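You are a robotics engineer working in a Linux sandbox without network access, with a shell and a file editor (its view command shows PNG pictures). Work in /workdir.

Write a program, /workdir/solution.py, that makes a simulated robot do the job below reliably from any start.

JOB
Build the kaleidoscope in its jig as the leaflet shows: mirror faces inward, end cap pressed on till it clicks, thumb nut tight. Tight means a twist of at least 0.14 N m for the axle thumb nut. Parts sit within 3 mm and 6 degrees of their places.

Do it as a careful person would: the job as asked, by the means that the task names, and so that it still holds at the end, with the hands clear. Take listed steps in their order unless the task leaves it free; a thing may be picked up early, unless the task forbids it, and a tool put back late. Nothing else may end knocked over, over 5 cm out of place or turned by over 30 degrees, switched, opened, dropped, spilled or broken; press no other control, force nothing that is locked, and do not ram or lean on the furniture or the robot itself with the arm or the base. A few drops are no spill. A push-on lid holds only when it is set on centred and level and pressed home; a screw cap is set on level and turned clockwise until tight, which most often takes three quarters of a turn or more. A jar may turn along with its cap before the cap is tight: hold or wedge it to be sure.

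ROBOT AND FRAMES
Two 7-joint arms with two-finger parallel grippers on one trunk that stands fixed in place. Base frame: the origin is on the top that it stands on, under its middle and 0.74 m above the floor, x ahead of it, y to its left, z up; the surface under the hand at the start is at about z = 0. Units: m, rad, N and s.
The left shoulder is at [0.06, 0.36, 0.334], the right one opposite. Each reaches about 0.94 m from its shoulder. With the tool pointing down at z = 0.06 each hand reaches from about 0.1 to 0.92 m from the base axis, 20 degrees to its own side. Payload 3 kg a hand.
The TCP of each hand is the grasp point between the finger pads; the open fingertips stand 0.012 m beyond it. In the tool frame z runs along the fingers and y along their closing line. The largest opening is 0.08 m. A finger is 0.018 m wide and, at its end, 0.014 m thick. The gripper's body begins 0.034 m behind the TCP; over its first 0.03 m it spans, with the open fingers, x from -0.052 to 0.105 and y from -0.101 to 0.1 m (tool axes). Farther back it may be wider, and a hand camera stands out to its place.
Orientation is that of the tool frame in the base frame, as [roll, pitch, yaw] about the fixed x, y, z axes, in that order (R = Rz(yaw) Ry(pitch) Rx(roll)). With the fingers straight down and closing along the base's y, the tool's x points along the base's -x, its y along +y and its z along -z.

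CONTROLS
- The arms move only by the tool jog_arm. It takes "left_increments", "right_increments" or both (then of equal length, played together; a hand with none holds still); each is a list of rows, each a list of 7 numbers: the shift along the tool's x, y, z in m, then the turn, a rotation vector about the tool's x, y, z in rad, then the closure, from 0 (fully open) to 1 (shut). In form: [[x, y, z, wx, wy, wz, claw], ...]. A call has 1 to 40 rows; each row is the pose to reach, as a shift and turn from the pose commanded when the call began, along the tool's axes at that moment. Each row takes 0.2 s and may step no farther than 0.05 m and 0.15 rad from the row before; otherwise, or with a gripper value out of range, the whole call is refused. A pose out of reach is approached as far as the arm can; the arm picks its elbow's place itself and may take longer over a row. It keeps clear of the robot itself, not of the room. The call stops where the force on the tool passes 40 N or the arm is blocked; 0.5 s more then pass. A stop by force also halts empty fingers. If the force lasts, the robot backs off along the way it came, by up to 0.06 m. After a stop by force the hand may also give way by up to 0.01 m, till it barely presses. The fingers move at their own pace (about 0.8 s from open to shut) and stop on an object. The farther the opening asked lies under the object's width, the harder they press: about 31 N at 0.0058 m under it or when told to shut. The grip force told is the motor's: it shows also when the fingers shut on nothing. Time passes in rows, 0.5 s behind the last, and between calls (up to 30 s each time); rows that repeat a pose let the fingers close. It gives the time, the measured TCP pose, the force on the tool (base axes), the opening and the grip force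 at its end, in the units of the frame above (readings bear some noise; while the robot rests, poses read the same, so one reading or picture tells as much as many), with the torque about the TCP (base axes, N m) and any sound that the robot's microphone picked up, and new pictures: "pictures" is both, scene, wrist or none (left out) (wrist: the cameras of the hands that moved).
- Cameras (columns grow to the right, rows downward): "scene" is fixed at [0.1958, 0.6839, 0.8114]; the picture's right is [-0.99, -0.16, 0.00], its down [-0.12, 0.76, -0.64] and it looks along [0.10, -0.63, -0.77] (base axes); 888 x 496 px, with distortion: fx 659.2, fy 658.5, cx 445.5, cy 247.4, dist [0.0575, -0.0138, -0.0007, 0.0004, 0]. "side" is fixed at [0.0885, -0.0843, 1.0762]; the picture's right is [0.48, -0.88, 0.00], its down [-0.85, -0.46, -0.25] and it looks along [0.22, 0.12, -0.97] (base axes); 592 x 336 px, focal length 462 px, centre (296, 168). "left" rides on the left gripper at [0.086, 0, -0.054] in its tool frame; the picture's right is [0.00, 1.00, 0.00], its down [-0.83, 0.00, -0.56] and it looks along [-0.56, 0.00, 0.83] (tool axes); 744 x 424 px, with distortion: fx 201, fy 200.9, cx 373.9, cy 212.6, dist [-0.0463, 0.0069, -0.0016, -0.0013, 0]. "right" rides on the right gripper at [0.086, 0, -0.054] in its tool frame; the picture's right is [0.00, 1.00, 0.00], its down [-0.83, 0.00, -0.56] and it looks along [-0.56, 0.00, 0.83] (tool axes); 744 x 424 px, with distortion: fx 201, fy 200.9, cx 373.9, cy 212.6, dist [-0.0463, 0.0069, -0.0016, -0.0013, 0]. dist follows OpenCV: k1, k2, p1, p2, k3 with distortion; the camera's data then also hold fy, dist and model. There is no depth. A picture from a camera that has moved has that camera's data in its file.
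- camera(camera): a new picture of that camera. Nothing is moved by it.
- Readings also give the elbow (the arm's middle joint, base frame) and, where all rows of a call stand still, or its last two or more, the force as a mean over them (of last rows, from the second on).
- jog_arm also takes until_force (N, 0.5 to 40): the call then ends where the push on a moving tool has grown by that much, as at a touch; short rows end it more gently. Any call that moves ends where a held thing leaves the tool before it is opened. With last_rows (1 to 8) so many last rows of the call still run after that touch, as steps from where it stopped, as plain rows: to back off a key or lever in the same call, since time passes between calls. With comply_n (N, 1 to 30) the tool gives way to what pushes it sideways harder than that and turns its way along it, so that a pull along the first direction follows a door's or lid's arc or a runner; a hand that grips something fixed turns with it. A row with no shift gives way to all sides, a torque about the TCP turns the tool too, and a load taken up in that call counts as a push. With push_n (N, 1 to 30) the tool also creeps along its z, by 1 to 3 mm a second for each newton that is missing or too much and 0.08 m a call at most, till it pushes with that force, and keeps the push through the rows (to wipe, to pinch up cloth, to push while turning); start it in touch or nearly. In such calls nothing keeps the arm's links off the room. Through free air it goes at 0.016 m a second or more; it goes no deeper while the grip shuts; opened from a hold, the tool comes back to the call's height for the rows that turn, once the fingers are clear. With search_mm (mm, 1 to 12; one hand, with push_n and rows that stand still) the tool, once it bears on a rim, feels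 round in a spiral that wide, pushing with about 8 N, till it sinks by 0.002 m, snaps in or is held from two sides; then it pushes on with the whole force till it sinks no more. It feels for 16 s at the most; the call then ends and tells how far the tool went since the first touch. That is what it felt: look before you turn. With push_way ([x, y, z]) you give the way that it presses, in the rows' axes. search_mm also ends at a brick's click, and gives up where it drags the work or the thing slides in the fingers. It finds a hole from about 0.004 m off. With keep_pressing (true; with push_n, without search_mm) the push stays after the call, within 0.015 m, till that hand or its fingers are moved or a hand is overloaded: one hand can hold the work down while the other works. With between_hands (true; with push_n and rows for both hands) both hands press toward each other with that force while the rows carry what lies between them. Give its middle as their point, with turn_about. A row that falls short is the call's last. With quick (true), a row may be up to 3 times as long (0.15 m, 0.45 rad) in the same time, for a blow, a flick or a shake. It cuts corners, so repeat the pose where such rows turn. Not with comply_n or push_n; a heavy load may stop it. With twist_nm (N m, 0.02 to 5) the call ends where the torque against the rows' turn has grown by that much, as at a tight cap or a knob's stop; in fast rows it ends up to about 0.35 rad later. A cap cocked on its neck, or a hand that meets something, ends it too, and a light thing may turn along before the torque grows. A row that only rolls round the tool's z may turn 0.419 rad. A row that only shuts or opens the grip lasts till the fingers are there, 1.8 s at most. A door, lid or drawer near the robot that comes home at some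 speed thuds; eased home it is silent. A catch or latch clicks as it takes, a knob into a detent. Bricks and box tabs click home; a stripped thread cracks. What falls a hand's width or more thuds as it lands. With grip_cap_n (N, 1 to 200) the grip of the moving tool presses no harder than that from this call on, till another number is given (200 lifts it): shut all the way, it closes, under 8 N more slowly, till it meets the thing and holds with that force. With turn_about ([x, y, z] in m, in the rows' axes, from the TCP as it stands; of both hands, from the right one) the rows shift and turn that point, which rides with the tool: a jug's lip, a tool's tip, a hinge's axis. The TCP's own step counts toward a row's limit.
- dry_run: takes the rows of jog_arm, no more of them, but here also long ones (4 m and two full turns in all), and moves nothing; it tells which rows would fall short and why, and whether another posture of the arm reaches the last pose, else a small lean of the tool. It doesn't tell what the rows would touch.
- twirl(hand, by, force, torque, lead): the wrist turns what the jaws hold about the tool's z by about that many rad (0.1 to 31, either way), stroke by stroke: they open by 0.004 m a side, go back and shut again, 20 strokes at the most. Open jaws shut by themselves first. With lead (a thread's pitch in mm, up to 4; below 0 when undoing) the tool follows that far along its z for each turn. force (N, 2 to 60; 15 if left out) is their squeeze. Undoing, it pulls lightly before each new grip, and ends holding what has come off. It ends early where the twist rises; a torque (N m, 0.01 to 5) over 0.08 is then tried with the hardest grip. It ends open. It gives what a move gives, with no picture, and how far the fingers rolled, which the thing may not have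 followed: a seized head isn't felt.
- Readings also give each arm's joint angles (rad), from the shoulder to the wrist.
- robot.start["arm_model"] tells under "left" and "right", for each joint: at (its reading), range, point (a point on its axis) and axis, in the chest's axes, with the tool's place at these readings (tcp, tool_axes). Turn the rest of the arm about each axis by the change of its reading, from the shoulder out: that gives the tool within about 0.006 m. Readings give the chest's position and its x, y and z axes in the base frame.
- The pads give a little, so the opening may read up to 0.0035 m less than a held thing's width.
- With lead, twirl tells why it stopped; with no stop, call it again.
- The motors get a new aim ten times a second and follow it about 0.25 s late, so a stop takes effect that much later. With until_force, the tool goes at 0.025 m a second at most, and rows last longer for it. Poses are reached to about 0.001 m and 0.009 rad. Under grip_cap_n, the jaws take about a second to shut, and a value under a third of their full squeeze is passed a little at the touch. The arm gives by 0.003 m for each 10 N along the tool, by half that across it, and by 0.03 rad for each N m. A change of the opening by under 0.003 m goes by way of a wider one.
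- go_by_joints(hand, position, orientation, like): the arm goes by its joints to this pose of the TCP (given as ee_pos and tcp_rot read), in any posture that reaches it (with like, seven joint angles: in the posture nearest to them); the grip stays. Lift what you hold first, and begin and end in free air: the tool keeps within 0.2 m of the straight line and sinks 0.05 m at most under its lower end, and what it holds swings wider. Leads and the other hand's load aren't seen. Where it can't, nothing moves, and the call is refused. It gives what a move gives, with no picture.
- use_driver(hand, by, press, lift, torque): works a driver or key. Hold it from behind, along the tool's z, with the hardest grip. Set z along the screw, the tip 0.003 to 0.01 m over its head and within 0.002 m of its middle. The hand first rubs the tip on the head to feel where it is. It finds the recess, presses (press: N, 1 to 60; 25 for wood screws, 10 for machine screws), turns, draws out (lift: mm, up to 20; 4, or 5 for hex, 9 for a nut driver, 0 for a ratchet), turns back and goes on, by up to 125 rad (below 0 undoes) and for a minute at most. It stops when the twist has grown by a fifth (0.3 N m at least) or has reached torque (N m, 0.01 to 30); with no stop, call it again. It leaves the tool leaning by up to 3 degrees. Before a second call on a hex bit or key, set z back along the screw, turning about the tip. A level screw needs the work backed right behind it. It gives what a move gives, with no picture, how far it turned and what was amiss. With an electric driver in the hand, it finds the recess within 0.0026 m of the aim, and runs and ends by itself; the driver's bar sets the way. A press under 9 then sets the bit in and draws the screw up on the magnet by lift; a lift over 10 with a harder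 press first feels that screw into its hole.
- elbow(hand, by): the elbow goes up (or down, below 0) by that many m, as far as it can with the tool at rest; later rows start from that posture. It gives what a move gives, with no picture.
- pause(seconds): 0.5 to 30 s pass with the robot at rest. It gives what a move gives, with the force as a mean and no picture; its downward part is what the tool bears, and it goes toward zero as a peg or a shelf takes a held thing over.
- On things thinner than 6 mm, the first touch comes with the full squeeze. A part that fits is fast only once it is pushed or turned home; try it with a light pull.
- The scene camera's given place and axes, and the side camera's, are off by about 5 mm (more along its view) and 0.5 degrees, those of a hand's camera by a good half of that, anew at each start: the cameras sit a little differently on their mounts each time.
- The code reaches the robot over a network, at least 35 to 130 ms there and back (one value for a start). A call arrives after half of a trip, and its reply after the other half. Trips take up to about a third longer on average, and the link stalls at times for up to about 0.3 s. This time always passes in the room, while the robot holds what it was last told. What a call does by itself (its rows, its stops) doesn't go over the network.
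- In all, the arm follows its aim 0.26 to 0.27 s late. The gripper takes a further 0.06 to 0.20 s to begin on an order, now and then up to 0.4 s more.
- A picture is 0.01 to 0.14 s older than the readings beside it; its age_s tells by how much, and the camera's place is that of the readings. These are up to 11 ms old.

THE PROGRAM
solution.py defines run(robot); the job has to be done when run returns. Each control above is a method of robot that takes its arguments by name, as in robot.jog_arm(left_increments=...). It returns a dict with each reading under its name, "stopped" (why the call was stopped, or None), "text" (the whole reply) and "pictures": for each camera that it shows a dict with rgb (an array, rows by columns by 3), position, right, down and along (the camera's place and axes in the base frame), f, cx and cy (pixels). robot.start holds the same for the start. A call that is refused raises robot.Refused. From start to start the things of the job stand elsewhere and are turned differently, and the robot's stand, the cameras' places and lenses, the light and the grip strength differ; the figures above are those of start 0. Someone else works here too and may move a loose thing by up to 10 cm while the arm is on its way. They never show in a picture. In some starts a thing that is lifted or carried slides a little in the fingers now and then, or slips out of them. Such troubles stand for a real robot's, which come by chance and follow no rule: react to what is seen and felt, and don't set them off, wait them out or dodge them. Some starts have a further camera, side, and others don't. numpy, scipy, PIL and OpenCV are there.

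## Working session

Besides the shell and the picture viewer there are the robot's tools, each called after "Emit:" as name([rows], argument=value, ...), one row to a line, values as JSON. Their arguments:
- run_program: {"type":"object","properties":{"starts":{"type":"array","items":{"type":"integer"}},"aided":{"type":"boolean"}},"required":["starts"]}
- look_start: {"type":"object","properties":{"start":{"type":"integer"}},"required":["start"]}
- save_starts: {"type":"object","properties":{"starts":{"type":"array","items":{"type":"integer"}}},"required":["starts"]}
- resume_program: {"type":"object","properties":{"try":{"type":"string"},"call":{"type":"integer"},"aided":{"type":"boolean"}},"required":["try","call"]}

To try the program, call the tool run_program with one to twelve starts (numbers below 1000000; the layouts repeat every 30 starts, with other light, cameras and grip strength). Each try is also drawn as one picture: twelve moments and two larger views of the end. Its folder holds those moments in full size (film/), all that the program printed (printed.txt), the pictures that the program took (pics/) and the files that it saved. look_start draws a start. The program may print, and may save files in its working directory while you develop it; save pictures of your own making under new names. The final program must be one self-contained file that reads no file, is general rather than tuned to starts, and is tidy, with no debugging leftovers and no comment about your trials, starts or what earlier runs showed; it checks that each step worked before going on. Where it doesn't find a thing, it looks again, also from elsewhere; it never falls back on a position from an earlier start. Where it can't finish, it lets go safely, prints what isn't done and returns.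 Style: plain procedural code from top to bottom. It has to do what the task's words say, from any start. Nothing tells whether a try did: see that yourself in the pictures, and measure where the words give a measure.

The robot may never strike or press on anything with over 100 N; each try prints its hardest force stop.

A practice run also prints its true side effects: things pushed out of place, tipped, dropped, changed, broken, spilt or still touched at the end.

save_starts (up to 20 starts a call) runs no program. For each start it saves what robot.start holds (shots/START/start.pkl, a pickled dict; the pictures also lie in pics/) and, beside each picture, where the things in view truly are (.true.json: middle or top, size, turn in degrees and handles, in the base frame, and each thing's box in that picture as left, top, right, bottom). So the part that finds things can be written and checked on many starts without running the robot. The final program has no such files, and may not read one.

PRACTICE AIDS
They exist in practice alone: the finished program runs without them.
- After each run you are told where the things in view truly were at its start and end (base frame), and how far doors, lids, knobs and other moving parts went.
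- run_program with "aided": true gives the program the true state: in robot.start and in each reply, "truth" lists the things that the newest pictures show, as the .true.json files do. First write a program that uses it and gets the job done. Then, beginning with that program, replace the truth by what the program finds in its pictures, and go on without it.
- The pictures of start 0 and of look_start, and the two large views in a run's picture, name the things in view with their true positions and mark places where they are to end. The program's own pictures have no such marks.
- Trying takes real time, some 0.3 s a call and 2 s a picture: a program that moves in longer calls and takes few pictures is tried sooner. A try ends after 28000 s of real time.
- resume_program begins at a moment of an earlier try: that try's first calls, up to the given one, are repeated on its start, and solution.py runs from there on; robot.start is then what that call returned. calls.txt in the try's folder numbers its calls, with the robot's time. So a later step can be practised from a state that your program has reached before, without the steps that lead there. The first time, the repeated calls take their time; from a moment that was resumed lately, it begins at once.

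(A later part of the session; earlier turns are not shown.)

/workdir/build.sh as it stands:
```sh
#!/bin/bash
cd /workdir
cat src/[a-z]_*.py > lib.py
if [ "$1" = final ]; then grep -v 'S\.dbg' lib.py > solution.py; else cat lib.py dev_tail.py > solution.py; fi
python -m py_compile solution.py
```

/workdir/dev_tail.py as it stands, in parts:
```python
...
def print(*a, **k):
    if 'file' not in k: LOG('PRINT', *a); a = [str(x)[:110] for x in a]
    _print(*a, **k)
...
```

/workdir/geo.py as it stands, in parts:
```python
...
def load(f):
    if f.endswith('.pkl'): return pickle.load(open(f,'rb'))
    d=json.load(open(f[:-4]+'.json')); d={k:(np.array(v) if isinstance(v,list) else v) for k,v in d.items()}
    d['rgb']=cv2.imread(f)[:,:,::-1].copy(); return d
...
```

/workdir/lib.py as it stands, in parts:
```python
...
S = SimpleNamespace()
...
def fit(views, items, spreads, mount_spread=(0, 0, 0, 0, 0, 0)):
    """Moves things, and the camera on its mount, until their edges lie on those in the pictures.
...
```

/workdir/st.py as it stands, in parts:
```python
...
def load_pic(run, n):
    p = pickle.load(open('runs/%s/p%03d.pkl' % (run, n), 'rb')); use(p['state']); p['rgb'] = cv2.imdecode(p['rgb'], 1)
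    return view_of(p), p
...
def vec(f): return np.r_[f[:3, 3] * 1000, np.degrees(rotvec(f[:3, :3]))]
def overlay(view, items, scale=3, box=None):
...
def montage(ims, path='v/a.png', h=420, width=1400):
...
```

```bash
cd /workdir && cat src/f_find.py src/g_look.py
```

```text
# ---------------------------------------------------------------- finding things

CELL = 0.0025


def from_above(view, xs, ys, lift):
    """A grid of points a little over the table or the board, and the colour that the view shows at each."""
    points = np.stack(np.broadcast_arrays(xs[:, None], ys, 0.0), -1)
    points[..., 2] = floor_at(points, 0) + lift
    pixels = project(view, points.reshape(-1, 3)).reshape(len(xs), len(ys), 2)
    return points, sample(view.image, pixels) * S.balance


def find_board(views):
    """Lays the board's outline over the wood that the views show, and takes the colour balance from that wood."""
    xs, ys = np.arange(0.05, 0.65, 0.005), np.arange(-0.7, 0.7, 0.005)
    votes, seen_colours = 0, []
    for view in views:
        points, colours = from_above(view, xs, ys, 0)
        seen = in_sight(view, points.reshape(-1, 3)).reshape(points.shape[:2])
        red, green, blue = np.moveaxis(colours, -1, 0) + 1
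        wooden = (red > 0.97 * green) & (red < 1.4 * green) & (red > 1.15 * blue)
        votes = votes + seen * np.where(wooden, 1.0, -1.0)
        seen_colours.append(np.where(seen[..., None], colours, np.nan))
    size = (2 * BOARD_HALF / 0.005).astype(int)
    inner, outer = [cv2.boxFilter(votes, -1, (int(size[1] + more), int(size[0] + more)), normalize=False, borderType=cv2.BORDER_CONSTANT)
                    for more in (0, 16)]
    row, column = np.unravel_index(np.argmax(2 * inner - outer), votes.shape)
    S.board.frame = pose((xs[row], ys[column], 0))
    wood = np.nanmedian(np.array(seen_colours)[:, (floor_at(points, -0.02) > 0) & (votes > 0)], axis=(0, 1))
    share, count = fit(views, [S.board], [(8, 8, 0, 0, 0, 1)], (1, 1, 3, 0.2, 0.2, 0.2))
    if share > 0.6 and count > 150 and np.isfinite(wood).all():
        S.balance = S.balance * WOOD / wood * wood.mean()
        return True
    return False


def blobs(name, view):
    """Places in a view that have about a part's colour and size, each with its score."""
    part, middle = PARTS[name], S.board.frame[:3, 3]
    points, colours = from_above(view, middle[0] + np.arange(-0.3, 0.3, CELL), middle[1] + np.arange(-0.53, 0.5, CELL), 0.007)
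    vivid = np.ptp(colours, axis=-1) * (-0.5 if part.tint is DARK else 0.7)
    tint = ((colours @ part.tint + vivid) / (colours.mean(-1) + 25)).astype(np.float32)
    inside, nearby = [cv2.GaussianBlur(tint, (0, 0), share * part.radius / CELL) for share in (0.45, 0.3)]
    steps = np.round(ring(1.5 * part.radius + 0.005, 12) / CELL).astype(int)
    score = inside - np.sort([np.roll(nearby, step, (0, 1)) for step in steps], axis=0)[-4]
    peaks = (score > 0.08) & (score >= cv2.dilate(score, np.ones((7, 7))))
    points, score = points[peaks], (score + inside)[peaks]
    eye = eye_of(view)
    ways = unit(points - eye)
    off_robot = (np.linalg.norm(np.cross(ways[:, None], OWN_BODY[:, :3] - eye), axis=-1) > 0.85 * OWN_BODY[:, 3]).all(1)
    keep = off_robot & (room_gap(points) > 0) & (ways[:, 2] < -0.4) & in_sight(view, points)
    return list(zip(score[keep], points[keep]))


def resting_poses(name, place):
    """The ways that a part may lie round a place: flat, tilted over the board's edge, or on its side."""
    part = PARTS[name]
    local = apply(inverse(S.board.frame), place)[:2]
    beyond = np.abs(local) - BOARD_HALF
    floors = [floor for floor, possible in ((BOARD_TOP, beyond.max() < 0.008), (0, beyond.max() > part.radius - 0.012)) if possible]
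    turns, turning = ([rot('z', yaw) for yaw in (0, 40, 80)], 3) if name == 'cap' else ([np.eye(3)], 0)
    poses = [thing(name, pose((*place[:2], floor), turn), (1, 1, 0, 0, 0, turning)) for floor, turn in product(floors, turns)]
    if part.radius < 0.02:
        poses += [thing(name, pose((*place[:2], floor + part.radius), rot('z', yaw) @ rot('y', 90)) @ pose((0, 0, -part.height / 2)),
                        (0, 1, 1, 3, 0, 0)) for floor, yaw in product(floors, range(0, 360 if name == 'nut' else 180, 45))]
    elif -0.02 < beyond.max() < part.radius:
        tilt = spin(0.28 * np.cross(UP, S.board.frame[:3, beyond.argmax()] * np.sign(local[beyond.argmax()])))
        poses += [thing(name, pose((*place[:2], BOARD_TOP - 0.002), tilt @ turn), (1, 1, 0.7, 1.5, 1.5, turning)) for turn in turns]
    return poses


def middle_of(item):
    return apply(item.frame, np.mean([skin_of(item).min(0), skin_of(item).max(0)], axis=0) * UP)


def match(item, views, size):
    """Fits a lying thing that may be so many mm off. Gives how well it fits, from 0 to 1; lying flat counts for more."""
    share, count = fit(views, [item], [size * item.doubt])
    return share * count / (count + 2) - 0.05 * (tilt_of(item.frame) > 2)


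def best_pose(name, place, views, size):
    return max([(match(item, views, size), item) for item in resting_poses(name, place)], key=lambda found: found[0])


def turn_to_marker(wheel, views):
    """Turns a wheel's frame so that its one yellow or blue pane lies at 120 degrees."""
    spots = np.concatenate([np.c_[ring(radius, 120), np.full(120, 0.0035)] for radius in (0.02, 0.025, 0.03)])
    turns = np.exp(1j * np.arctan2(spots[:, 1], spots[:, 0]))
    marker = spokes = 0
    for view in views:
        points = apply(wheel.frame, spots)
        red, green, blue = (sample(view.image, project(view, points)[None])[0] * S.balance).T + 5
        weight = in_sight(view, points, wheel) / np.linalg.norm(eye_of(view) - wheel.frame[:3, 3]) ** 2
        odd = (green - blue > 0.65 * (red - blue)) & (blue < 0.6 * red) if wheel.kind == 'red wheel' else blue > 1.35 * np.maximum(red, green)
        pale = np.minimum.reduce([red, green, blue]) / np.maximum.reduce([red, green, blue])
        marker, spokes = marker + (weight * odd) @ turns, spokes - (weight * (pale - pale.mean())) @ turns ** 6
    angle = np.angle(marker) + np.angle(spokes * np.exp(-6j * np.angle(marker))) / 6
    wheel.frame = wheel.frame @ pose(turn=rot('z', np.degrees(angle) - 120))


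def find(name, views):
    """Looks for a loose part all over the views. Tells whether it was found."""
    S.things.pop(name, None)
    tried, best = [], (0, None)
    for _, place in sorted([blob for view in views for blob in blobs(name, view)], key=lambda blob: -blob[0]):
        if len(tried) < 8 and best[0] < 0.8 and all(np.linalg.norm(place - other) > PARTS[name].radius for other in tried):
            tried.append(place)
            best = max(best, best_pose(name, place, views, 4), key=lambda found: found[0])
    S.dbg2 = best[0], len(tried)
    if best[0] < 0.6:
        return False
    S.things[name] = best[1]
    if 'wheel' in name:
        turn_to_marker(best[1], views)
    return True


# ---------------------------------------------------------------- looking round

CAMERA = np.array([0.086, 0.0, -0.054])
# Places for the camera in the board's frame, each with the hand's yaws to choose from and its lean.
LOOKOUTS = (((0, -0.22, 0.34), (60, 90, 30, 0), 34), ((0.003, 0.003, 0.29), (90, 60, 120), 34),
            ((0.06, -0.16, 0.36), (180, 160, 140), 20), ((0.02, 0.15, 0.37), (200, 180, 160), 30), ((0.086, 0, 0.3), (180, 160), 0))
MORE_LOOKOUTS = (((-0.12, -0.1, 0.3), (30, 0, 60), 34), ((0.1, -0.3, 0.3), (0, 30, 60), 34), ((-0.08, 0.2, 0.33), (60, 30, 90), 34),
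                 ((0.13, 0.1, 0.33), (120, 90, 60), 34), ((-0.08, -0.32, 0.28), (0, -30, 30), 45))
MIRRORS = ['mirror 1', 'mirror 2', 'mirror 3']


def look_from(eye, yaws, lean):
    """A list with the view from a place, empty if the arm cannot get there."""
    turns = [rot('z', yaw) @ rot('y', lean) @ DOWN for yaw in yaws]
    tools = np.array([pose(eye - turn @ CAMERA, turn) for turn in turns])
    try:
        go_to_best(tools, tools, np.where(hand_gap(tools, S.width) > 0.012, 0.3 * np.arange(len(tools)), np.inf))
    except Setback:
        if S.reply['stopped']:
            raise
        return []
    return [shoot()]


def lay_out_board():
    """Puts the jig, the barrel and the mirrors where the board holds them."""
    S.things.update(jig=thing('jig', S.board.frame), barrel=thing('barrel', S.board.frame))
    for name, (x, y) in zip(MIRRORS, HOLDERS):
        S.things[name] = thing('mirror', S.board.frame @ pose((x * MM - 0.001, y * MM, 0.1382)), (1, 1, 0.1, 0.3, 0.5, 0.7))


def survey():
    """Finds the board, sets the camera's mount right by it, and finds the parts."""
    for eye in ((0.35, -0.05, 0.47), (0.33, -0.17, 0.52), (0.33, 0.08, 0.52)):
        views = look_from(np.array(eye), (0, 30), 34)
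        if views and find_board(views):
            break
    else:
        raise Setback('the board is not to be seen')
    lay_out_board()
    for eye, yaws, lean in LOOKOUTS:
        views += look_from(apply(S.board.frame, eye), yaws, lean)
    fit(views, [S.board], [(4, 4, 0, 0, 0, 0.5)], (3, 3, 3, 0.4, 0.4, 0.4))
    lay_out_board()
    fixtures = [S.board, S.things['jig'], S.things['barrel']]
    if len(views) < 4 or fit(views, fixtures, [(1, 1, 0, 0, 0, 0.2)] * 3, (1, 1, 1, 0.1, 0.1, 0.1))[0] < 0.7:
        raise Setback('the board and the barrel do not look as they should')
    for name in PARTS:
        find(name, views)


def locate(name, more_views=True):
    """Looks for a loose part from one place after another. Tells whether it was found."""
    views = []
    for eye, yaws, lean in LOOKOUTS[:4] + MORE_LOOKOUTS * more_views:
        views = views[-2:] + look_from(apply(S.board.frame, eye), yaws, lean)
        review(views, name)
        if name in S.things:
            return True
    return False


def review(views, wanted=None):
    """Checks the loose parts against fresh views, and looks in them for those that are not where they were.

    Only the wanted part is given up for lost where it is neither seen in its place nor found elsewhere.
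    """
    for name in PARTS:
        if name in S.seated or (S.held and S.held.kind == name):
            continue
        item = S.things.get(name)
        if item:
            frame = item.frame
            share, count = fit(views, [item], [1.5 * item.doubt])
            item.frame = frame
            if share > 0.45 or count < 12:
                continue
        if not find(name, views) and item and name != wanted:
            S.things[name] = item


def look_closely(name, first):
    """Makes sure of a lying thing's place from just above it."""
    view, item = shoot(), S.things[name]
    before = middle_of(item)
    quality = match(item, [view], 2)
    if item.kind == 'mirror':
        face = apply(item.frame, [(0, y, z) for y in (-0.008, 0, 0.008) for z in (-0.02, -0.05, -0.08)])
        red, green, blue = np.median(sample(view.image, project(view, face)[None])[0], axis=0) * S.balance
        if quality < 0.5 or green < 1.3 * max(red, blue):
            raise Setback('no dark mirror back is to be seen in the holder')
        return
    if first:
        del S.things[name]
        other_quality, other = best_pose(name, middle_of(item), [view], 2)
        S.things[name] = other if other_quality > max(quality + 0.04, 0.6) else item
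        if 'wheel' in name:
            turn_to_marker(S.things[name], [view])
    if first or quality < 0.5:
        review([view], name)
    if S.things.get(name) is not item or quality < 0.5 or np.linalg.norm(middle_of(item) - before) > 0.006:
        raise Setback(f'the {name} does not lie as it did')


def look_at_load(view):
    """Measures how the held thing sits in the fingers."""
    item, before = S.held, S.held.frame
    tool_axes = np.abs(S.grip[:3, :3])
    spread = np.r_[(1.2, 0.8, 0.4) @ tool_axes, (0.4, 1.5, 0.7) @ tool_axes * (1, 1, item.kind in ('cap', 'mirror'))]
    share = fit([view], [item], [spread])[0]
    if share < 0.6 or np.linalg.norm(item.frame[:3, 3] - before[:3, 3]) > 0.0025:
        near, item.frame = (share, item.frame), before
        share, item.frame = max(near, (fit([view], [item], [spread * (3, 1, 8, 3, 4, 3)])[0] + 0.01, item.frame), key=lambda found: found[0])
    if share < 0.45:
        item.frame = before
        return False
    S.grip = inverse(S.tool) @ item.frame
    return True
```

```bash
cd /workdir && cat src/h_hand.py src/i_job.py; cat st.py lg.sh lq.sh
```

```text
# ---------------------------------------------------------------- picking up and putting down

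WALLS = dict(zip(MIRRORS, (0, -120, -240)))
# The heights of the parts' feet in their seats; the nut's is where its thread begins to bite.
SEAT_HEIGHTS = {'cap': 0.122, 'red wheel': 0.151, 'spacer': 0.165, 'green wheel': 0.175, 'nut': 0.1945}
NUT_HOME = 0.1895
# Yaws of the hand that the wrist reaches comfortably over the barrel.
EASY_YAWS = (-75, 205)


def seats_of(name):
    """The frames that a part may have in its seat, in the barrel's frame."""
    if name in MIRRORS:
        return [pose(turn=rot('z', WALLS[name])) @ pose((0.0113, 0, 0.137))]
    place = SEAT_HEIGHTS[name] * UP + (name != 'cap') * AXLE
    return [pose(place, rot('z', yaw)) for yaw in range(0, 360, {'cap': 120, 'spacer': 20, 'nut': 20}.get(name, 360))]


def seat_costs(name, grips):
    """How awkward each grip is at each of the part's seats; infinite where it will not do."""
    costs = []
    for seat in seats_of(name):
        tools = S.things['barrel'].frame @ seat @ grips
        yaws = (np.degrees(np.arctan2(-tools[:, 0, 1], tools[:, 1, 1])) + 115) % 360 - 115
        lean = 180 - tilt_of(tools)
        good = (EASY_YAWS[0] < yaws) & (yaws < EASY_YAWS[1]) & (lean < (24 if name == 'cap' else 8)) | (name in MIRRORS)
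        if name == 'cap':
            good[good] = hand_gap(tools[good], 0.036, (name, *MIRRORS), load=False) > 0.003 if good.any() else []
        costs.append(np.where(good, lean / 60 + np.abs(yaws - 70) / 500, np.inf))
    return np.array(costs)


def grip(height, yaw, lean):
    """The tool's pose round an upright part, with the fingertips' lowest corner at that height."""
    sine = np.sin(np.radians(lean))
    return pose(turn=rot('z', yaw)) @ pose((-0.007 * sine, 0, height + 0.009 * abs(sine)), rot('y', lean) @ DOWN) @ pose((0, 0, -0.012))


def grips_for(name):
    """The tool's possible poses in a lying thing's frame, their costs and the opening for them.

    A cost of 2 or more marks a grip that only serves to set the part down somewhere better.
    """
    item = S.things[name]
    if name in MIRRORS:
        leans = (30, 25) if WALLS[name] == 0 else (-20, -15)
        return np.array([pose((0, 0, 0.001), rot('z', 180) @ rot('y', lean) @ DOWN) for lean in leans]), np.array([0, 0.5]), 0.044
    part, leans = PARTS[name], (0, 10, 20, 30, 38, 45, -10, -20)
    if tilt_of(item.frame) < 45:
        grips = np.array([grip(part.grip_at, yaw, lean) for lean, yaw in product(leans, range(0, 360, 15))])
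    else:
        ground = pose(middle_of(item) - part.radius * UP, rot('z', np.degrees(np.arctan2(item.frame[1, 2], item.frame[0, 2]))))
        grips = inverse(item.frame) @ ground @ np.array([grip(part.radius - 0.0055, yaw, lean) for lean, yaw in product(leans, range(0, 360, 90))])
    opening = part.width + 0.012
    works = item.frame @ grips
    gaps = np.minimum.reduce([hand_gap(shifted(works, lift * UP), opening, (name,)) for lift in (0, 0.02, 0.04, 0.06)])
    costs = np.minimum(seat_costs(name, grips).min(0), 2 + (180 - tilt_of(grips)) / 30)
    return grips, np.where(gaps > 0.003, costs + 100 * np.maximum(0.0075 - gaps, 0) - 0.3, np.inf), opening


def pick(name):
    """Takes a thing up with the best grip that it allows."""
    if name not in S.things and not (name in PARTS and locate(name)):
        raise Setback(f'the {name} is not to be found')
    item = S.things[name]
    grips, costs, opening = grips_for(name)
    set_opening(opening)
    works = item.frame @ grips
    chosen = grips[go_to_best(works, shifted(works, 0.06 * UP), costs)]
    planned = item.frame
    for first, height in ((True, 0.028), (False, 0.0)):
        look_closely(name, first)
        if np.linalg.norm(rotvec(planned[:3, :3].T @ item.frame[:3, :3])) > 0.2:
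            raise Setback(f'the {name} is turned otherwise than it seemed')
        if jog(shifted(item.frame @ chosen, height * UP), step=0.005, force=4):
            raise Setback(f'the fingers touched something on the way to the {name}')
    set_opening(0)
    if not 0.008 < S.width < opening - 0.006:
        set_opening(opening)
        raise Setback(f'the fingers did not close on the {name}')
    S.held, S.grip, item.lay = S.things.pop(name), inverse(S.tool) @ item.frame, item.frame[:3, :3]
    S.grip[1, 3] = inverse(chosen)[1, 3]
    if jog(shifted(S.aim, 0.06 * UP), step=0.005, force=10):
        raise Setback(f'the {name} caught on something')


def lower(height, force=3, step=0.003):
    """Lowers the held thing till its frame is at that height or it touches. Tells whether it touched."""
    return jog(shifted(S.aim, (height - (S.aim @ S.grip)[2, 3]) * UP), step, force)


def let_go(name, frame, opening):
    """Opens the fingers and takes them away upward; the thing is then taken to have that frame."""
    S.things[name], S.held = S.held, None
    S.things[name].frame = frame
    set_opening(opening)


def free_spots(name):
    """The best few places on the board to set a part down at."""
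    spots = apply(S.board.frame, [(x, y, BOARD_TOP) for x in np.arange(-0.1, 0.11, 0.02) for y in np.arange(-0.3, 0.31, 0.02)])
    others = np.concatenate([apply(item.frame, skin_of(item)) for item in S.things.values()])
    room = np.linalg.norm(spots[:, None, :2] - others[:, :2], axis=-1).min(1) - PARTS[name].radius
    from_axle, from_base, from_best = [np.linalg.norm((spots - place)[:, :2], axis=1) for place in (
        apply(S.things['barrel'].frame, AXLE), S.arm.point[0], apply(S.board.frame, (0.04, -0.19, 0)))]
    cost = 30 * np.maximum(0.055 - room, 0) + 20 * np.maximum(0.17 - from_axle, 0) + 10 * np.maximum(0.34 - from_base, 0) + from_best
    best = []
    for index in np.argsort(cost):
        if len(best) < 3 and room[index] > 0.012 and all(np.linalg.norm(spots[index] - other) > 0.05 for other in best):
            best.append(spots[index])
    return best


def put_down():
    """Sets the held part down in the open: upright if the grip allows, else as it lay."""
    item, name = S.held, S.held.kind
    look_at_load(shoot())
    turns = [(spin(np.radians(tilt) * S.grip[1, :3]), abs(tilt) / 8) for tilt in ((0, 10, -10, 20, -20, 26, -26) if PARTS[name].radius < 0.02 else (0,))]
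    frames, costs = [], []
    for (rank, spot), (turn, cost), yaw in product(enumerate(free_spots(name)), turns + [(item.lay, 8)], range(0, 360, 30)):
        frame = pose(turn=rot('z', yaw) @ turn)
        frames.append(shifted(frame, spot - apply(frame, skin_of(item))[:, 2].min() * UP))
        costs.append(cost + rank / 2)
    works = np.array(frames) @ inverse(S.grip)
    gaps = hand_gap(works, S.width + 0.014, load=False)
    index = go_to_best(works, shifted(works, 0.05 * UP), np.where(gaps > 0.003, costs, np.inf))
    review([shoot()])
    if hand_gap(shifted(works[index:index + 1], 0.006 * UP), S.width + 0.014)[0] < 0.002:
        raise Setback('something lies where the part was to go')
    lower(frames[index][2, 3] - 0.004, force=2, step=0.004)
    upright = tilt_of(item.frame) < 45
    item.doubt = np.array((1, 1, 0, 0, 0, 3 * (name == 'cap')) if upright else (0, 1, 1, 3, 0, 0))
    let_go(name, pose((*middle_of(item)[:2], BOARD_TOP), rot('z', yaw_of(item.frame))) if upright else item.frame, S.width + 0.014)
    rise()


def fetch(name):
    """Ends holding a thing by a grip that suits its seat; one that lies badly is first set down somewhere better."""
    for _ in range(4):
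        if not S.held:
            pick(name)
        if name in MIRRORS or (S.held.kind == name and np.isfinite(seat_costs(name, inverse(S.grip)[None])).any()):
            return
        put_down()
    raise Setback(f'no good grip on the {name} was found')


# ---------------------------------------------------------------- the steps of the job

def carry_to_seat(name, lift):
    """Takes the held thing to a place so far above its seat. Returns the seat, in the barrel's frame."""
    seats = np.array(seats_of(name))
    works = S.things['barrel'].frame @ seats @ inverse(S.grip)
    return seats[go_to_best(works, shifted(works, lift * UP), seat_costs(name, inverse(S.grip)[None])[:, 0])]


def line_up(seat, lift, tip=(0, 0, 0)):
    """Looks at the held thing and the barrel together, and sets the thing so far over the seat; tip must be the most exact."""
    view, barrel = shoot(), S.things['barrel']
    if not look_at_load(view):
        raise Setback('the held part is not seen where it should be')
    before = barrel.frame
    share, count = fit([view], [barrel], [(0.5, 0.5, 0, 0, 0, 0.3)])
    if share < 0.6 or count < 30:
        barrel.frame = before
    wanted = shifted(barrel.frame @ seat, lift * UP)
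    goal = wanted @ inverse(S.grip)
    if np.linalg.norm(rotvec(goal[:3, :3].T @ S.tool[:3, :3])) > 0.05 or np.linalg.norm((goal - S.tool)[:2, 3]) > 0.003:
        settle(shifted(goal, (S.held.frame - wanted)[2, 3] * UP))
    if jog(goal, step=0.005, force=3):
        raise Setback('the part touched something on the way to its seat')
    for share in (0, 0.7, 0.7):
        miss = (apply(wanted, tip) - apply(S.held.frame, tip)) * (1, 1, 0)
        if np.linalg.norm(miss) < 0.0004:
            break
        goal = shifted(goal, share * miss)
        settle(goal)


def seen_in_seat(name):
    """Whether a picture shows a thing that was just let go in its seat."""
    item, frame = S.things[name], S.things[name].frame
    share, count = fit([shoot()], [item], [(0.5, 0.5, 1.5, 0, 0, 0)])
    off, item.frame = np.linalg.norm((item.frame - frame)[:3, 3]), frame
    return share > 0.4 and count > 8 and off < 0.003


def leave_seated(name, seat, opening):
    """Lets a part go in its seat and checks that it has stayed there."""
    let_go(name, S.things['barrel'].frame @ seat, opening)
    S.seated.append(name)
    rise(0.045)
    if not seen_in_seat(name) and name in PARTS:
        S.seated.remove(name)
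        item = S.things.pop(name)
        S.things['unseen'] = item
        found = locate(name, more_views=False)
        del S.things['unseen']
        if found:
            raise Setback(f'the {name} has not stayed in its seat')
        S.things[name] = item
        S.seated.append(name)


def insert_mirror(name):
    """Slides a mirror down its groove, its dark back against the wall. A miss is felt and tells which way to shift."""
    fetch(name)
    seat = carry_to_seat(name, 0.125)
    outward = 0.0
    for sideways in (0, 0, 0, 0.0012, -0.0012, 0):
        line_up(seat @ pose((outward, sideways, 0)), 0.111, (0, 0, -0.122))
        lower(0.232, force=2.5, step=0.002)
        bottom = apply(S.held.frame, (0, 0, -0.122))[2]
        if bottom < 0.115:
            break
        outward = np.clip(outward + (-0.0009 if bottom > 0.1205 else 0.0009), -0.0018, 0.0018)
        jog(shifted(S.aim, 0.016 * UP), step=0.005)
    else:
        raise Setback('the mirror does not find its groove')
    lower(seat[2, 3] - 0.003, force=5, step=0.004)
    if S.held.frame[2, 3] > seat[2, 3] + 0.016:
        raise Setback('the mirror sticks in its groove')
    jog(shifted(S.aim, 0.0015 * UP))
    leave_seated(name, seat, 0.042)


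def press_cap(name):
    """Sets the cap over the mirrors' ends and presses it down till it clicks."""
    fetch(name)
    seat = carry_to_seat(name, 0.09)
    line_up(seat, 0.04)
    line_up(seat, 0.02)
    lower(seat[2, 3] - 0.002, force=3, step=0.002)
    if S.held.frame[2, 3] > seat[2, 3] + 0.009:
        feel_down(3)
    for force in (14, 20, 26):
        lower(seat[2, 3] - 0.008, force=force, step=0.002)
        if S.reply.get('heard') or S.held.frame[2, 3] > seat[2, 3] + 0.009:
            break
    if S.held.frame[2, 3] > seat[2, 3] + 0.002:
        raise Setback('the cap does not go home')
    leave_seated(name, seat, 0.036)


def feel_down(width):
    """Feels round, pressing straight down, until the held part sinks."""
    stand(3, push_n=4, search_mm=width, push_way=(-S.tool[2, :3]).tolist())


def slide_on_axle(name):
    """Takes a part down the axle till it rests on what is below it. Returns its seat."""
    fetch(name)
    seat = carry_to_seat(name, AXLE_TIP + 0.025 - SEAT_HEIGHTS[name])
    line_up(seat, AXLE_TIP + 0.004 - seat[2, 3])
    for _ in range(4):
        lower(seat[2, 3] - 0.004)
        if S.held.frame[2, 3] < seat[2, 3] + 0.002:
            return seat
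        feel_down(4)
    raise Setback(f'the {name} does not go down the axle')


def stack(name):
    leave_seated(name, slide_on_axle(name), PARTS[name].width + 0.012)


def clear_round_barrel(_):
    """Moves parts out into the open that the hand could not take once the wheels stand out over them."""
    wheels = {f'{name} to come': thing(name, S.things['barrel'].frame @ seats_of(name)[0]) for name in ('red wheel', 'green wheel')}
    for name in ('spacer', 'green wheel', 'nut'):
        if S.held:
            put_down()
        if name not in S.things and not locate(name):
            raise Setback(f'the {name} is not to be found')
        item, things = S.things[name], S.things
        if np.linalg.norm((item.frame[:3, 3] - apply(things['barrel'].frame, AXLE))[:2]) < 0.14:
            S.things = {**things, **wheels}
            grips, costs, _ = grips_for(name)
            options = options_for(item.frame @ grips, shifted(item.frame @ grips, 0.06 * UP), np.where(costs < 1.5, costs, np.inf))
            S.things = things
            if not options or options[0][0] > 1.5:
                pick(name)
                put_down()


def twist_held():
    """Grips the nut hard and turns it on by small steps. Returns the highest twist that it bore, in N m."""
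    set_opening(0)
    twists = [0.0]
    while len(twists) < (8 if max(twists) > 0.06 else 4) and max(twists) < 0.22:
        jog(S.aim @ pose(turn=rot('z', 1.5)), force=15)
        twists.append((S.reply['right_moment'][2] + stand(2)['right_moment'][2]) / 2)
    set_opening(0.038)
    return max(twists)


def screw_nut(name):
    """Sets the nut on the axle and spins it down till it is tight."""
    if name not in S.seated:
        seat = slide_on_axle(name)
        let_go(name, S.things['barrel'].frame @ seat, 0.038)
        S.seated.append(name)
    else:
        set_opening(0.038)
        works = np.array([S.things[name].frame @ grip(0, yaw, 0) for yaw in range(0, 360, 30)])
        go_to_best(works, shifted(works, 0.05 * UP), np.zeros(len(works)))
    for _ in range(6):
        centre_on_nut()
        reply = note(S.robot.twirl(hand='right', by=16, force=15, torque=0.2, lead=0.8))
        S.closure = float(1 - S.width / 0.08)
        centre_on_nut()
        if twist_held() > (0.15 if reply['stopped'] else 0.19):
            break
    else:
        raise Setback('the nut does not come tight')
    S.things[name].frame = S.things['barrel'].frame @ pose(AXLE + NUT_HOME * UP)
    rise(0.045)
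    if not seen_in_seat(name):
        print('The nut is tight, but it is not seen all the way down.')


def centre_on_nut():
    yaw = np.degrees(np.arctan2(-S.tool[0, 1], S.tool[1, 1]))
    goal = pose(apply(S.things['barrel'].frame, AXLE + (NUT_HOME + 0.016) * UP), rot('z', yaw) @ DOWN)
    if np.linalg.norm((goal - S.tool)[:3, 3]) > 0.004 and jog(goal, step=0.004, force=5):
        raise Setback('the fingers touched something beside the nut')
    settle(goal)


def make_room(_):
    """Parks the left arm out of the way, and surveys the board."""
    S.robot.go_by_joints(hand='left', position=[0.25, 0.68, 0.42], orientation=[np.pi, 0, np.pi], like=[-1.05, -0.35, 0, 2.25, 0, 1.25, -1.05])
    survey()


STEPS = [('survey', make_room), *[(name, insert_mirror) for name in MIRRORS], ('cap', press_cap), ('room for the wheels', clear_round_barrel),
         ('red wheel', stack), ('spacer', stack), ('green wheel', stack), ('nut', screw_nut)]


def recover():
    """Gets the hand clear after a setback."""
    for _ in range(2):
        try:
            stand(3)
            if S.closure == 1 and not S.held:
                set_opening(0.04)
            if hand_gap(S.tool[None], S.width)[0] < 0.012:
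                rise(0.02)
            return
        except (Setback, S.robot.Refused) as setback:
            print(' ', setback)


def attempt(name, step):
    """Tries a step until it has worked. Tells whether it has."""
    for _ in range(7):
        try:
            step(name)
            return True
        except (Setback, S.robot.Refused) as setback:
            print(f'{name}: {setback}')
            recover()
        if name in S.seated and name != 'nut':
            return True
    return False


def begin(robot):
    vars(S).clear()
    vars(S).update(robot=robot, things={}, seated=[], refused=[], held=None, closure=0.0, mount=np.eye(4), balance=np.ones(3),
                   board=thing('board', pose((0.38, -0.15, 0))))
    read_arm_model(robot.start)
    note(robot.start)


def run(robot):
    begin(robot)
    for index, (name, step) in enumerate(STEPS):
        if not attempt(name, step):
            print('Not done:', ', '.join(name for name, _ in STEPS[index:]))
            return
    print('The kaleidoscope is built.')
import pickle, numpy as np, cv2, importlib, sys
from lib import *
import lib
np.set_printoptions(precision=2, suppress=True, linewidth=220)
def use(st):
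    vars(S).clear(); vars(S).update(st)
    for it in [*S.things.values(), S.board] + ([S.held] if S.held else []): it.solids = SHAPES[it.kind]
def load_pic(run, n):
    p = pickle.load(open('runs/%s/p%03d.pkl' % (run, n), 'rb')); use(p['state']); p['rgb'] = cv2.imdecode(p['rgb'], 1)
    return view_of(p), p
def load_step(run, step):
    use(pickle.load(open('runs/%s/state_%s.pkl' % (run, step.replace(' ', '_')), 'rb'))[0])
def vec(f): return np.r_[f[:3, 3] * 1000, np.degrees(rotvec(f[:3, :3]))]
def overlay(view, items, scale=3, box=None):
    im = cv2.resize(np.clip(view.image, 0, 255).astype(np.uint8)[..., ::-1].copy(), None, fx=scale, fy=scale, interpolation=cv2.INTER_CUBIC)
    allp = []
    for it in items:
        p = edges_of(it, view)[0]
        if len(p):
            px = project(view, apply(it.frame, p)); allp.append(px)
            for x, y in px: cv2.circle(im, (int((x + .5) * scale), int((y + .5) * scale)), 1, (255, 0, 255), -1)
    if box is None and allp:
        a = np.concatenate(allp); lo = np.maximum(a.min(0) - 25, 0); hi = a.max(0) + 25; box = (*lo, *hi)
    if box is not None:
        x0, y0, x1, y1 = [int(b * scale) for b in box]; im = im[y0:y1, x0:x1]
    return im
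def montage(ims, path='v/a.png', h=420, width=1400):
    ims = [cv2.resize(i, (max(1, int(i.shape[1] * h / i.shape[0])), h), interpolation=cv2.INTER_AREA) for i in ims]
    rows, row = [], []
    for i in ims:
        i = i[:, :width]
        if sum(r.shape[1] for r in row) + i.shape[1] > width: rows.append(row); row = []
        row.append(i)
    rows.append(row)
    out = [np.pad(np.hstack(r), ((0, 0), (0, width - sum(i.shape[1] for i in r)), (0, 0))) for r in rows]
    cv2.imwrite(path, np.vstack(out))
#!/bin/bash
# compact log: drops plain moves and truth lines
grep -v "^  [0-9]* go_ .*[0-9]   $" runs/$1/log.txt | grep -v "^      truth kal" | sed -e 's/\[ *[-0-9. ]*\] w/w/' -e "s/{'until_force': \([0-9.]*\)}/u\1/" -e 's/  */ /g' | cut -c1-${2:-170}
#!/bin/bash
# posture log between two call numbers
awk -v a=$2 -v b=$3 '/^  [0-9]+ /{n=$1} n>=a && n<=b' runs/$1/log.txt | grep -v "truth\|fit \|best_pose\|PIC" | sed -e 's/ t[0-9]*\/[0-9]*//; s/ F \[[^]]*\] [-0-9.]*//; s/  */ /g' -e "s/{'until_force': \([0-9.]*\)}/u\1/; s/'orientation': \[[^]]*\]//; s/go_by_joints {'hand': 'right', 'position'://; s/stopped in row//" | cut -c1-150
```

View /workdir/start0/pics/000_scene.png

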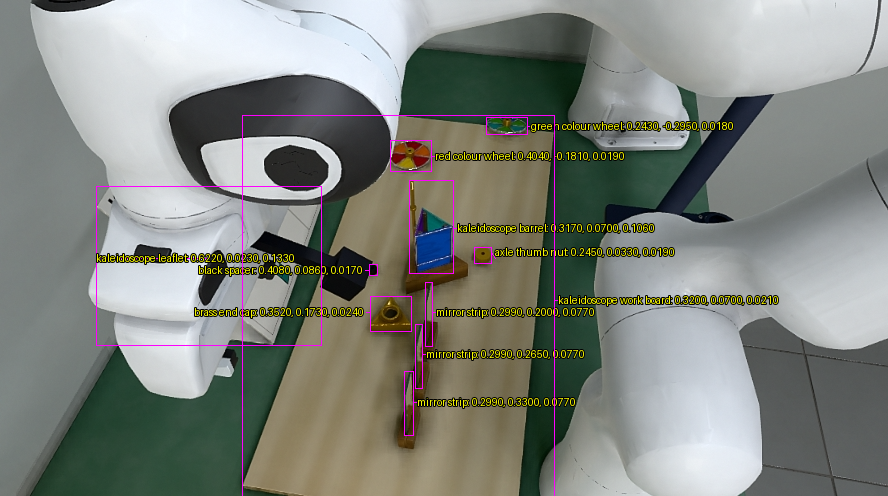

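```bash
cd /workdir && ls; ls runs | tail -30; nproc; free -g; ls runs/032_start4 | head -80; ls shots | wc -l; cat shots/0/pics/*scene.true.json 2>/dev/null | head -60
```

```text
__pycache__
ba0.py
build.sh
c1.py
c10.py
c2.py
c3.py
c4.py
c5.py
c6.py
c7.py
c8.py
c9.py
cal.pkl
cal0R.npy
dev.json
dev_tail.py
devlib.py
dims.py
dl.py
dv.py
geo.py
kin.py
kin2.py
lay.py
lg.sh
lib.py
lq.sh
lst.py
lst2.py
m1.py
m2.py
m3.py
mont.py
ov.py
pics
runs
shots
solution.py
src
st.py
start0
t1.py
t2.py
v
026_start0
027_start0
028_start0
029_start0
029_start1
029_start11
029_start14
029_start15
029_start2
029_start20
029_start26
029_start3
029_start5
029_start6
029_start9
030_start0
031_start0
032_start1
032_start10
032_start11
032_start12
032_start13
032_start2
032_start3
032_start4
032_start5
032_start6
032_start7
032_start9
033_start3
2
               total        used        free      shared  buff/cache   available
Mem:               3           0           3           0           0           3
Swap:              0           0           0
calls.txt
film
film.png
log.txt
p001.pkl
p002.pkl
p003.pkl
p004.pkl
p005.pkl
p006.pkl
p007.pkl
p008.pkl
p009.pkl
p010.pkl
p011.pkl
p012.pkl
p013.pkl
p014.pkl
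p015.pkl
p016.pkl
p017.pkl
p018.pkl
p019.pkl
p020.pkl
p021.pkl
p022.pkl
p023.pkl
p024.pkl
p025.pkl
p026.pkl
p027.pkl
p028.pkl
p029.pkl
p030.pkl
p031.pkl
p032.pkl
p033.pkl
p034.pkl
p035.pkl
p036.pkl
p037.pkl
p038.pkl
p039.pkl
pics
printed.txt
solution.py
state_cap.pkl
state_mirror_1.pkl
state_mirror_2.pkl
state_mirror_3.pkl
state_room_for_the_wheels.pkl
state_survey.pkl
40
{"time_s": 0.0, "things": [{"name": "mirror strip", "centre": [0.299, 0.2, 0.077], "size": [0.032, 0.002, 0.122], "yaw": -90.0, "tilt": 1, "foot_top_z": [0.016, 0.138], "box": [425, 282, 432, 346]}, {"name": "mirror strip", "centre": [0.299, 0.265, 0.077], "size": [0.032, 0.002, 0.122], "yaw": -90.0, "tilt": 1, "foot_top_z": [0.016, 0.138], "box": [415, 324, 422, 388]}, {"name": "mirror strip", "centre": [0.299, 0.33, 0.077], "size": [0.032, 0.002, 0.122], "yaw": -90.0, "tilt": 1, "foot_top_z": [0.016, 0.138], "box": [404, 371, 413, 435]}, {"name": "red colour wheel", "centre": [0.404, -0.181, 0.019], "size": [0.076, 0.076, 0.014], "yaw": -122.0, "tilt": 0, "foot_top_z": [0.012, 0.026], "box": [390, 140, 431, 171]}, {"name": "green colour wheel", "centre": [0.243, -0.295, 0.018], "size": [0.076, 0.076, 0.014], "yaw": 57.0, "tilt": 17, "foot_top_z": [-0.004, 0.04], "box": [486, 117, 527, 134]}, {"name": "black spacer", "centre": [0.408, 0.086, 0.017], "size": [0.014, 0.014, 0.01], "yaw": 41.0, "tilt": 0, "foot_top_z": [0.012, 0.022], "box": [369, 264, 377, 275]}, {"name": "brass end cap", "centre": [0.352, 0.173, 0.024], "size": [0.058, 0.05, 0.024], "yaw": -109.0, "tilt": 0, "foot_top_z": [0.012, 0.036], "box": [370, 296, 411, 331]}, {"name": "axle thumb nut", "centre": [0.245, 0.033, 0.019], "size": [0.025, 0.025, 0.014], "yaw": 123.0, "tilt": 0, "foot_top_z": [0.012, 0.026], "box": [474, 247, 491, 263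]}, {"name": "kaleidoscope leaflet", "centre": [0.622, 0.023, 0.133], "size": [0.42, 0.193, 0.265], "yaw": -88.0, "tilt": 0, "foot_top_z": [0.0, 0.265], "box": [96, 186, 321, 345]}, {"name": "kaleidoscope barrel", "centre": [0.317, 0.07, 0.106], "size": [0.058, 0.061, 0.189], "yaw": -90.0, "tilt": 0, "foot_top_z": [0.012, 0.201], "box": [409, 180, 453, 273]}, {"name": "kaleidoscope work board", "centre": [0.32, 0.07, 0.021], "size": [0.72, 0.33, 0.042], "yaw": -90.0, "tilt": 0, "foot_top_z": [0.0, 0.042], "box": [242, 115, 554, 500]}]}
```

```bash
cd /workdir && ./build.sh && cat > q1.py <<'E'
from st import *
ims=[]
for run,n,name in (('032_start4',26,'nut'),('032_start4',27,'nut'),('032_start4',28,'nut'),('032_start9',7,'mirror 1')):
    view,p=load_pic(run,n)
    it=S.things.get(name)
    print(run,n,vec(it.frame) if it else None,[ (t['centre'],t['tilt']) for t in p['truth'] if name.split()[0] in t['name']], S.balance)
    if it:
        print(fit([view],[it],[2*it.doubt]),vec(it.frame))
        ims.append(overlay(view,[it],6))
montage(ims,h=340)
E
python q1.py; ./lg.sh 032_start4 | tail -60 | head -45
```

```text
032_start4 26 [450.75 -16.43  12.     0.     0.     0.  ] [([0.451, -0.017, 0.019], 0)] [1.   1.01 1.  ]
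(np.float64(0.5744443483398576), 57) [449.98 -15.58  12.     0.     0.     0.  ]
032_start4 27 [449.98 -15.58  12.     0.     0.     0.  ] [([0.451, -0.017, 0.019], 0)] [1.   1.01 1.  ]
(np.float64(0.4798782673055596), 74) [450.34 -16.35  12.     0.     0.     0.  ]
032_start4 28 [450.34 -16.35  12.     0.     0.     0.  ] [([0.451, -0.017, 0.019], 0)] [1.   1.01 1.  ]
(np.float64(0.48879826904713164), 58) [450.57 -16.83  12.     0.     0.     0.  ]
032_start9 7 [349.65  50.03 138.2    0.     0.     0.  ] [([0.349, 0.05, 0.077], 1), ([0.349, 0.115, 0.077], 1), ([0.349, 0.18, 0.077], 1)] [0.94 1.   1.1 ]
(np.float64(0.9965158855901037), 57) [347.79  50.23 138.2   -0.    -1.26  -0.31]
 150 PIC 30
 fit nut 0.46 74 moved [ 0.7 -0.72 0. 0. 0. 0. ] at [450.26 -16.09 12. ] 
PRINT room for the wheels: the nut does not lie as it did
> recover
 151 jog t238/430 [449.7 -15.1 54.8] w36.7 F [-0.3, -0.4, 0.3] 0.01 
 152 jog t240/432 [449.3 -15.5 84.3] w36.7 F [-0.7, 0.0, 0.2] 0.0 u12 
> pick nut
 153 jog t245/439 [449.3 -15.6 84.2] w36.7 F [1.0, -0.1, 0.4] 0.0 
 159 PIC 31
 fit nut 0.65 58 moved [-0.33 0.56 0. 0. 0. 0. ] at [449.93 -15.53 12. ] 
 best_pose 0.62 tilt 0
 160 jog t252/450 [449.4 -14.9 54.9] w36.7 F [0.7, 0.5, -1.0] -0.01 u4 
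 161 PIC 32
 fit nut 0.45 74 moved [ 0.41 -1.07 0. 0. 0. 0. ] at [450.34 -16.6 12. ] 
PRINT room for the wheels: the nut does not lie as it did
> recover
 162 jog t254/452 [449.4 -14.9 54.9] w36.7 F [0.8, 0.3, -0.3] -0.02 
 163 jog t256/455 [449.7 -15.8 84.9] w36.7 F [0.6, 0.2, 0.1] -0.02 u12 
> pick nut
 164 jog t260/463 [449.7 -15.8 84.8] w36.7 F [0.0, -0.7, -0.3] -0.03 
 170 PIC 33
 fit nut 0.58 58 moved [-0.84 0.77 0. 0. 0. 0. ] at [449.5 -15.84 12. ] 
 best_pose 0.55 tilt 0
 171 jog t268/474 [449.5 -15.7 54.3] w36.7 F [-0.5, 0.0, -1.0] -0.02 u4 
 172 PIC 34
 fit nut 0.45 74 moved [ 0.73 -0.7 0. 0. 0. 0. ] at [450.23 -16.53 12. ] 
PRINT room for the wheels: the nut does not lie as it did
> recover
 173 jog t269/477 [449.6 -15.7 54.4] w36.7 F [-0.3, -0.4, -0.2] -0.01 
 174 jog t271/479 [449.4 -15.8 84.8] w36.7 F [0.4, 0.6, 0.5] 0.02 u12 
> pick nut
 175 jog t276/487 [449.4 -15.7 84.6] w36.7 F [-0.2, 0.8, -0.7] -0.01 
 181 PIC 35
 fit nut 0.62 58 moved [-0.15 0.92 0. 0. 0. 0. ] at [450.07 -15.61 12. ] 
 best_pose 0.61 tilt 0
 182 jog t283/497 [449.8 -16. 55. ] w36.7 F [0.4, -0.7, 0.4] -0.01 u4 
 183 PIC 36
 fit nut 0.45 73 moved [ 0.25 -0.65 0. 0. 0. 0. ] at [450.33 -16.26 12. ] 
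 find nut False 0.53 7 
PRINT room for the wheels: the nut does not lie as it did
> recover
 184 jog t286/503 [449.9 -16. 55.1] w36.7 F [-0.2, 0.4, 0.2] 0.01 
 185 jog t288/505 [449.8 -15.3 85.2] w36.7 F [-0.5, 0.1, -0.2] -0.03 u12 
> locate nut
 189 PIC 37
```

View /workdir/v/a.png

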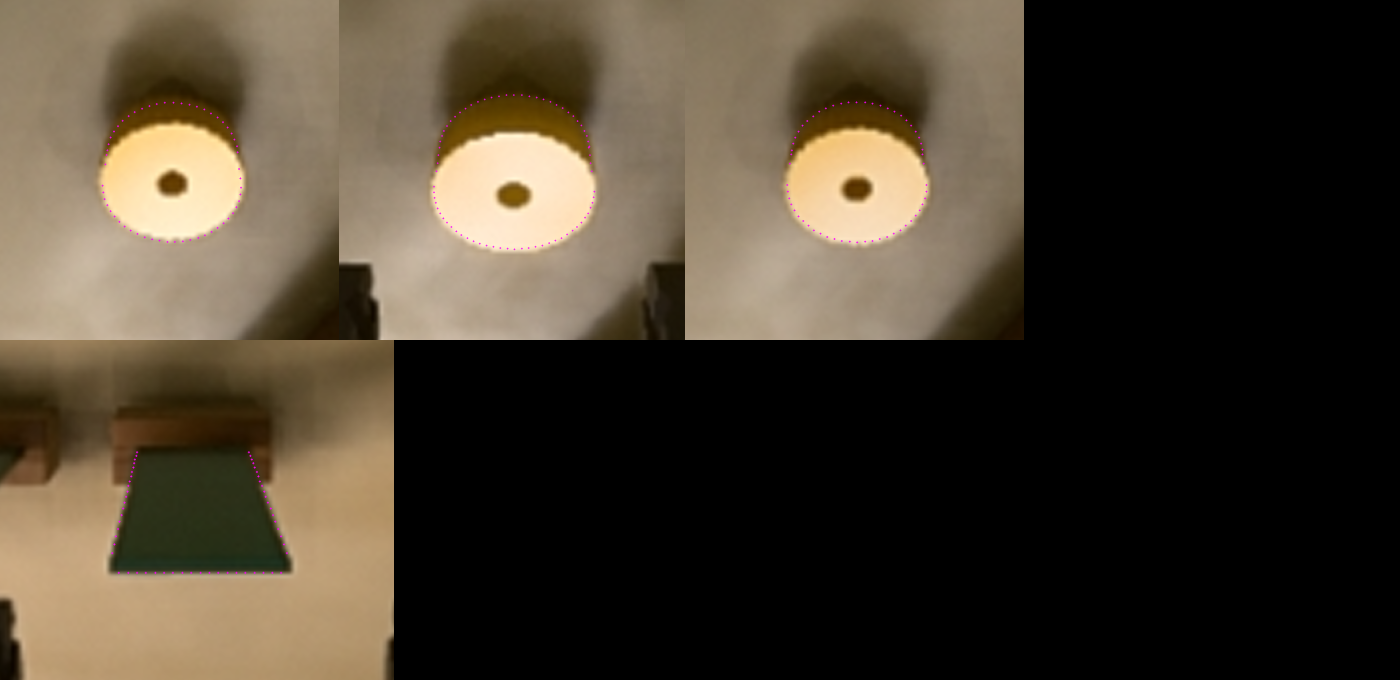

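```bash
cd /workdir && cat > q2.py <<'E'
import json,glob,numpy as np
for s in range(30):
    th={}
    for f in glob.glob('shots/%d/pics/*.true.json'%s):
        for t in json.load(open(f))['things']:
            if t['name']!='mirror strip': th[t['name']]=t
    B=np.array(th['kaleidoscope work board']['centre'][:2])
    out='%2d B(%.2f,%5.2f)'%(s,*B)
    for k,n in (('R','red colour wheel'),('G','green colour wheel'),('C','brass end cap'),('S','black spacer'),('N','axle thumb nut')):
        t=th.get(n)
        if not t: out+=' %s ?                     '%k; continue
        c=np.array(t['centre']); r=np.linalg.norm(c[:2]-(0.06,-0.36))
        out+=' %s(%4d,%4d) r%3d %s%s'%(k,*((c[:2]-B)*1000),r*1000,'t%2d'%t['tilt'] if t['tilt']>1 else '   ','m' if t['foot_top_z'][0]<0.005 else ' ')
    print(out)
E
python q2.py
```

```text
 0 B(0.32, 0.07) R(  84,-251) r387      G( -77,-365) r194 t17m C(  31, 102) r607      S(  87,  15) r565      N( -75, -37) r434     
 1 B(0.37,-0.08) R( 122,-283) r432      G(-115,   1) r341      C(  83,  57) r517      S( -52,-130) r297      N(-122,-291) r188     Traceback (most recent call last):
  File "/workdir/q2.py", line 7, in <module>
    B=np.array(th['kaleidoscope work board']['centre'][:2])
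               ~~^^^^^^^^^^^^^^^^^^^^^^^^^^^
KeyError: 'kaleidoscope work board'
```

```bash
cd /workdir && for s in 1 2 3 4 5 6 7 9 10 11 12 13; do echo "== $s"; grep -n "slipped\|left the tool" runs/032_start$s/log.txt | cut -c1-200; done; ./lg.sh 032_start10 200 | grep -B14 -A12 "PRINT mirror 3: the part has slip" | head -60
```

```text
== 1
== 2
== 3
== 4
== 5
== 6
159:PRINT cap: the part has slipped out of the fingers
161:  108 jog t181/364 [ 444.1 -242.9  195.3] [ 0.13 -0.14  0.19  2.6  -0.09  0.82 -0.64] w0.0 F [-0.1, -0.4, 0.2] 0.0   STOP stopped in row 1 (right hand): the held thing left the tool
== 7
== 9
== 10
164:  102 jog t142/321 [296.6 281.6 173.3] [ 0.77  0.72  0.48  1.51  0.    1.1  -1.98] w0.0 F [-0.8, 0.4, 0.2] 0.01 {'until_force': 10}  STOP stopped in row 9 (right hand): the held thing left the too
165:PRINT mirror 3: the part has slipped out of the fingers
== 11
366:PRINT green wheel: the part has slipped out of the fingers
368:  241 jog t417/769 [ 230.2 -249.5  100.2] [ 1.89  0.13 -1.46  2.82 -2.73 -0.33 -1.11] w0.0 F [0.0, 0.0, 0.7] 0.01   STOP stopped in row 1 (right hand): the held thing left the tool
== 12
== 13
305:  189 jog t279/575 [ 470.1 -451.    57.9] [-0.26  0.26  0.03  2.64 -0.05  0.24 -0.21] w0.2 F [0.3, 0.9, 0.6] 0.0 {'until_force': 10}  STOP stopped in row 8 (right hand): the held thing left the to
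306:PRINT red wheel: the part has slipped out of the fingers
> seen_in_seat mirror 2
 92 PIC 19
 fit mirror 0.76 40 moved [-1.2 -1.76 0.99 0. 0. 0. ] at [313.63 14.39 137.99] 
=== STEP mirror 3 after call 92
> pick mirror 3
 93 jog t128/296 [315. 15.1 197.8] w44.4 F [-1.0, 0.0, 0.4] -0.03 
 97 PIC 20
 fit mirror 0.96 141 moved [-0.57 0.29 -0.13 0. -0.56 0.27] at [297.83 280.98 138.07] 
 98 jog t136/306 [297.7 280.1 166.4] w44.4 F [0.5, -0.2, 0.5] 0.0 u4 
 99 PIC 21
 fit mirror 0.95 185 moved [-2.02 -0.36 0.09 0.08 -0.3 -0.6 ] at [295.8 280.61 138.14] 
 100 jog t138/310 [295.3 280.2 139.1] w44.4 F [0.3, 0.1, -0.6] -0.02 u4 
 101 jog t140/315 [295.2 280.2 139. ] w31.4 F [0.3, 0.8, 0.2] 0.01 
 102 jog t142/321 [296.6 281.6 173.3] w0.0 F [-0.8, 0.4, 0.2] 0.01 u10 STOP stopped in row 9 (right hand): the held thing left the tool
PRINT mirror 3: the part has slipped out of the fingers
> recover
 103 jog t144/323 [296.6 281.6 173.4] w0.0 F [-0.2, 0.6, 0.5] 0.0 
 104 jog t146/326 [296.6 281.6 173.3] w40.0 F [-0.1, 0.5, -0.2] 0.0 
> pick mirror 3
PRINT mirror 3: the mirror 3 is not to be found
> recover
 105 jog t147/327 [296.6 281.6 173.3] w40.0 F [0.2, 1.6, 0.6] 0.0 
> pick mirror 3
PRINT mirror 3: the mirror 3 is not to be found
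> recover
 106 jog t148/328 [296.6 281.6 173.4] w40.0 F [0.5, 0.3, 0.3] 0.0 
> pick mirror 3
```

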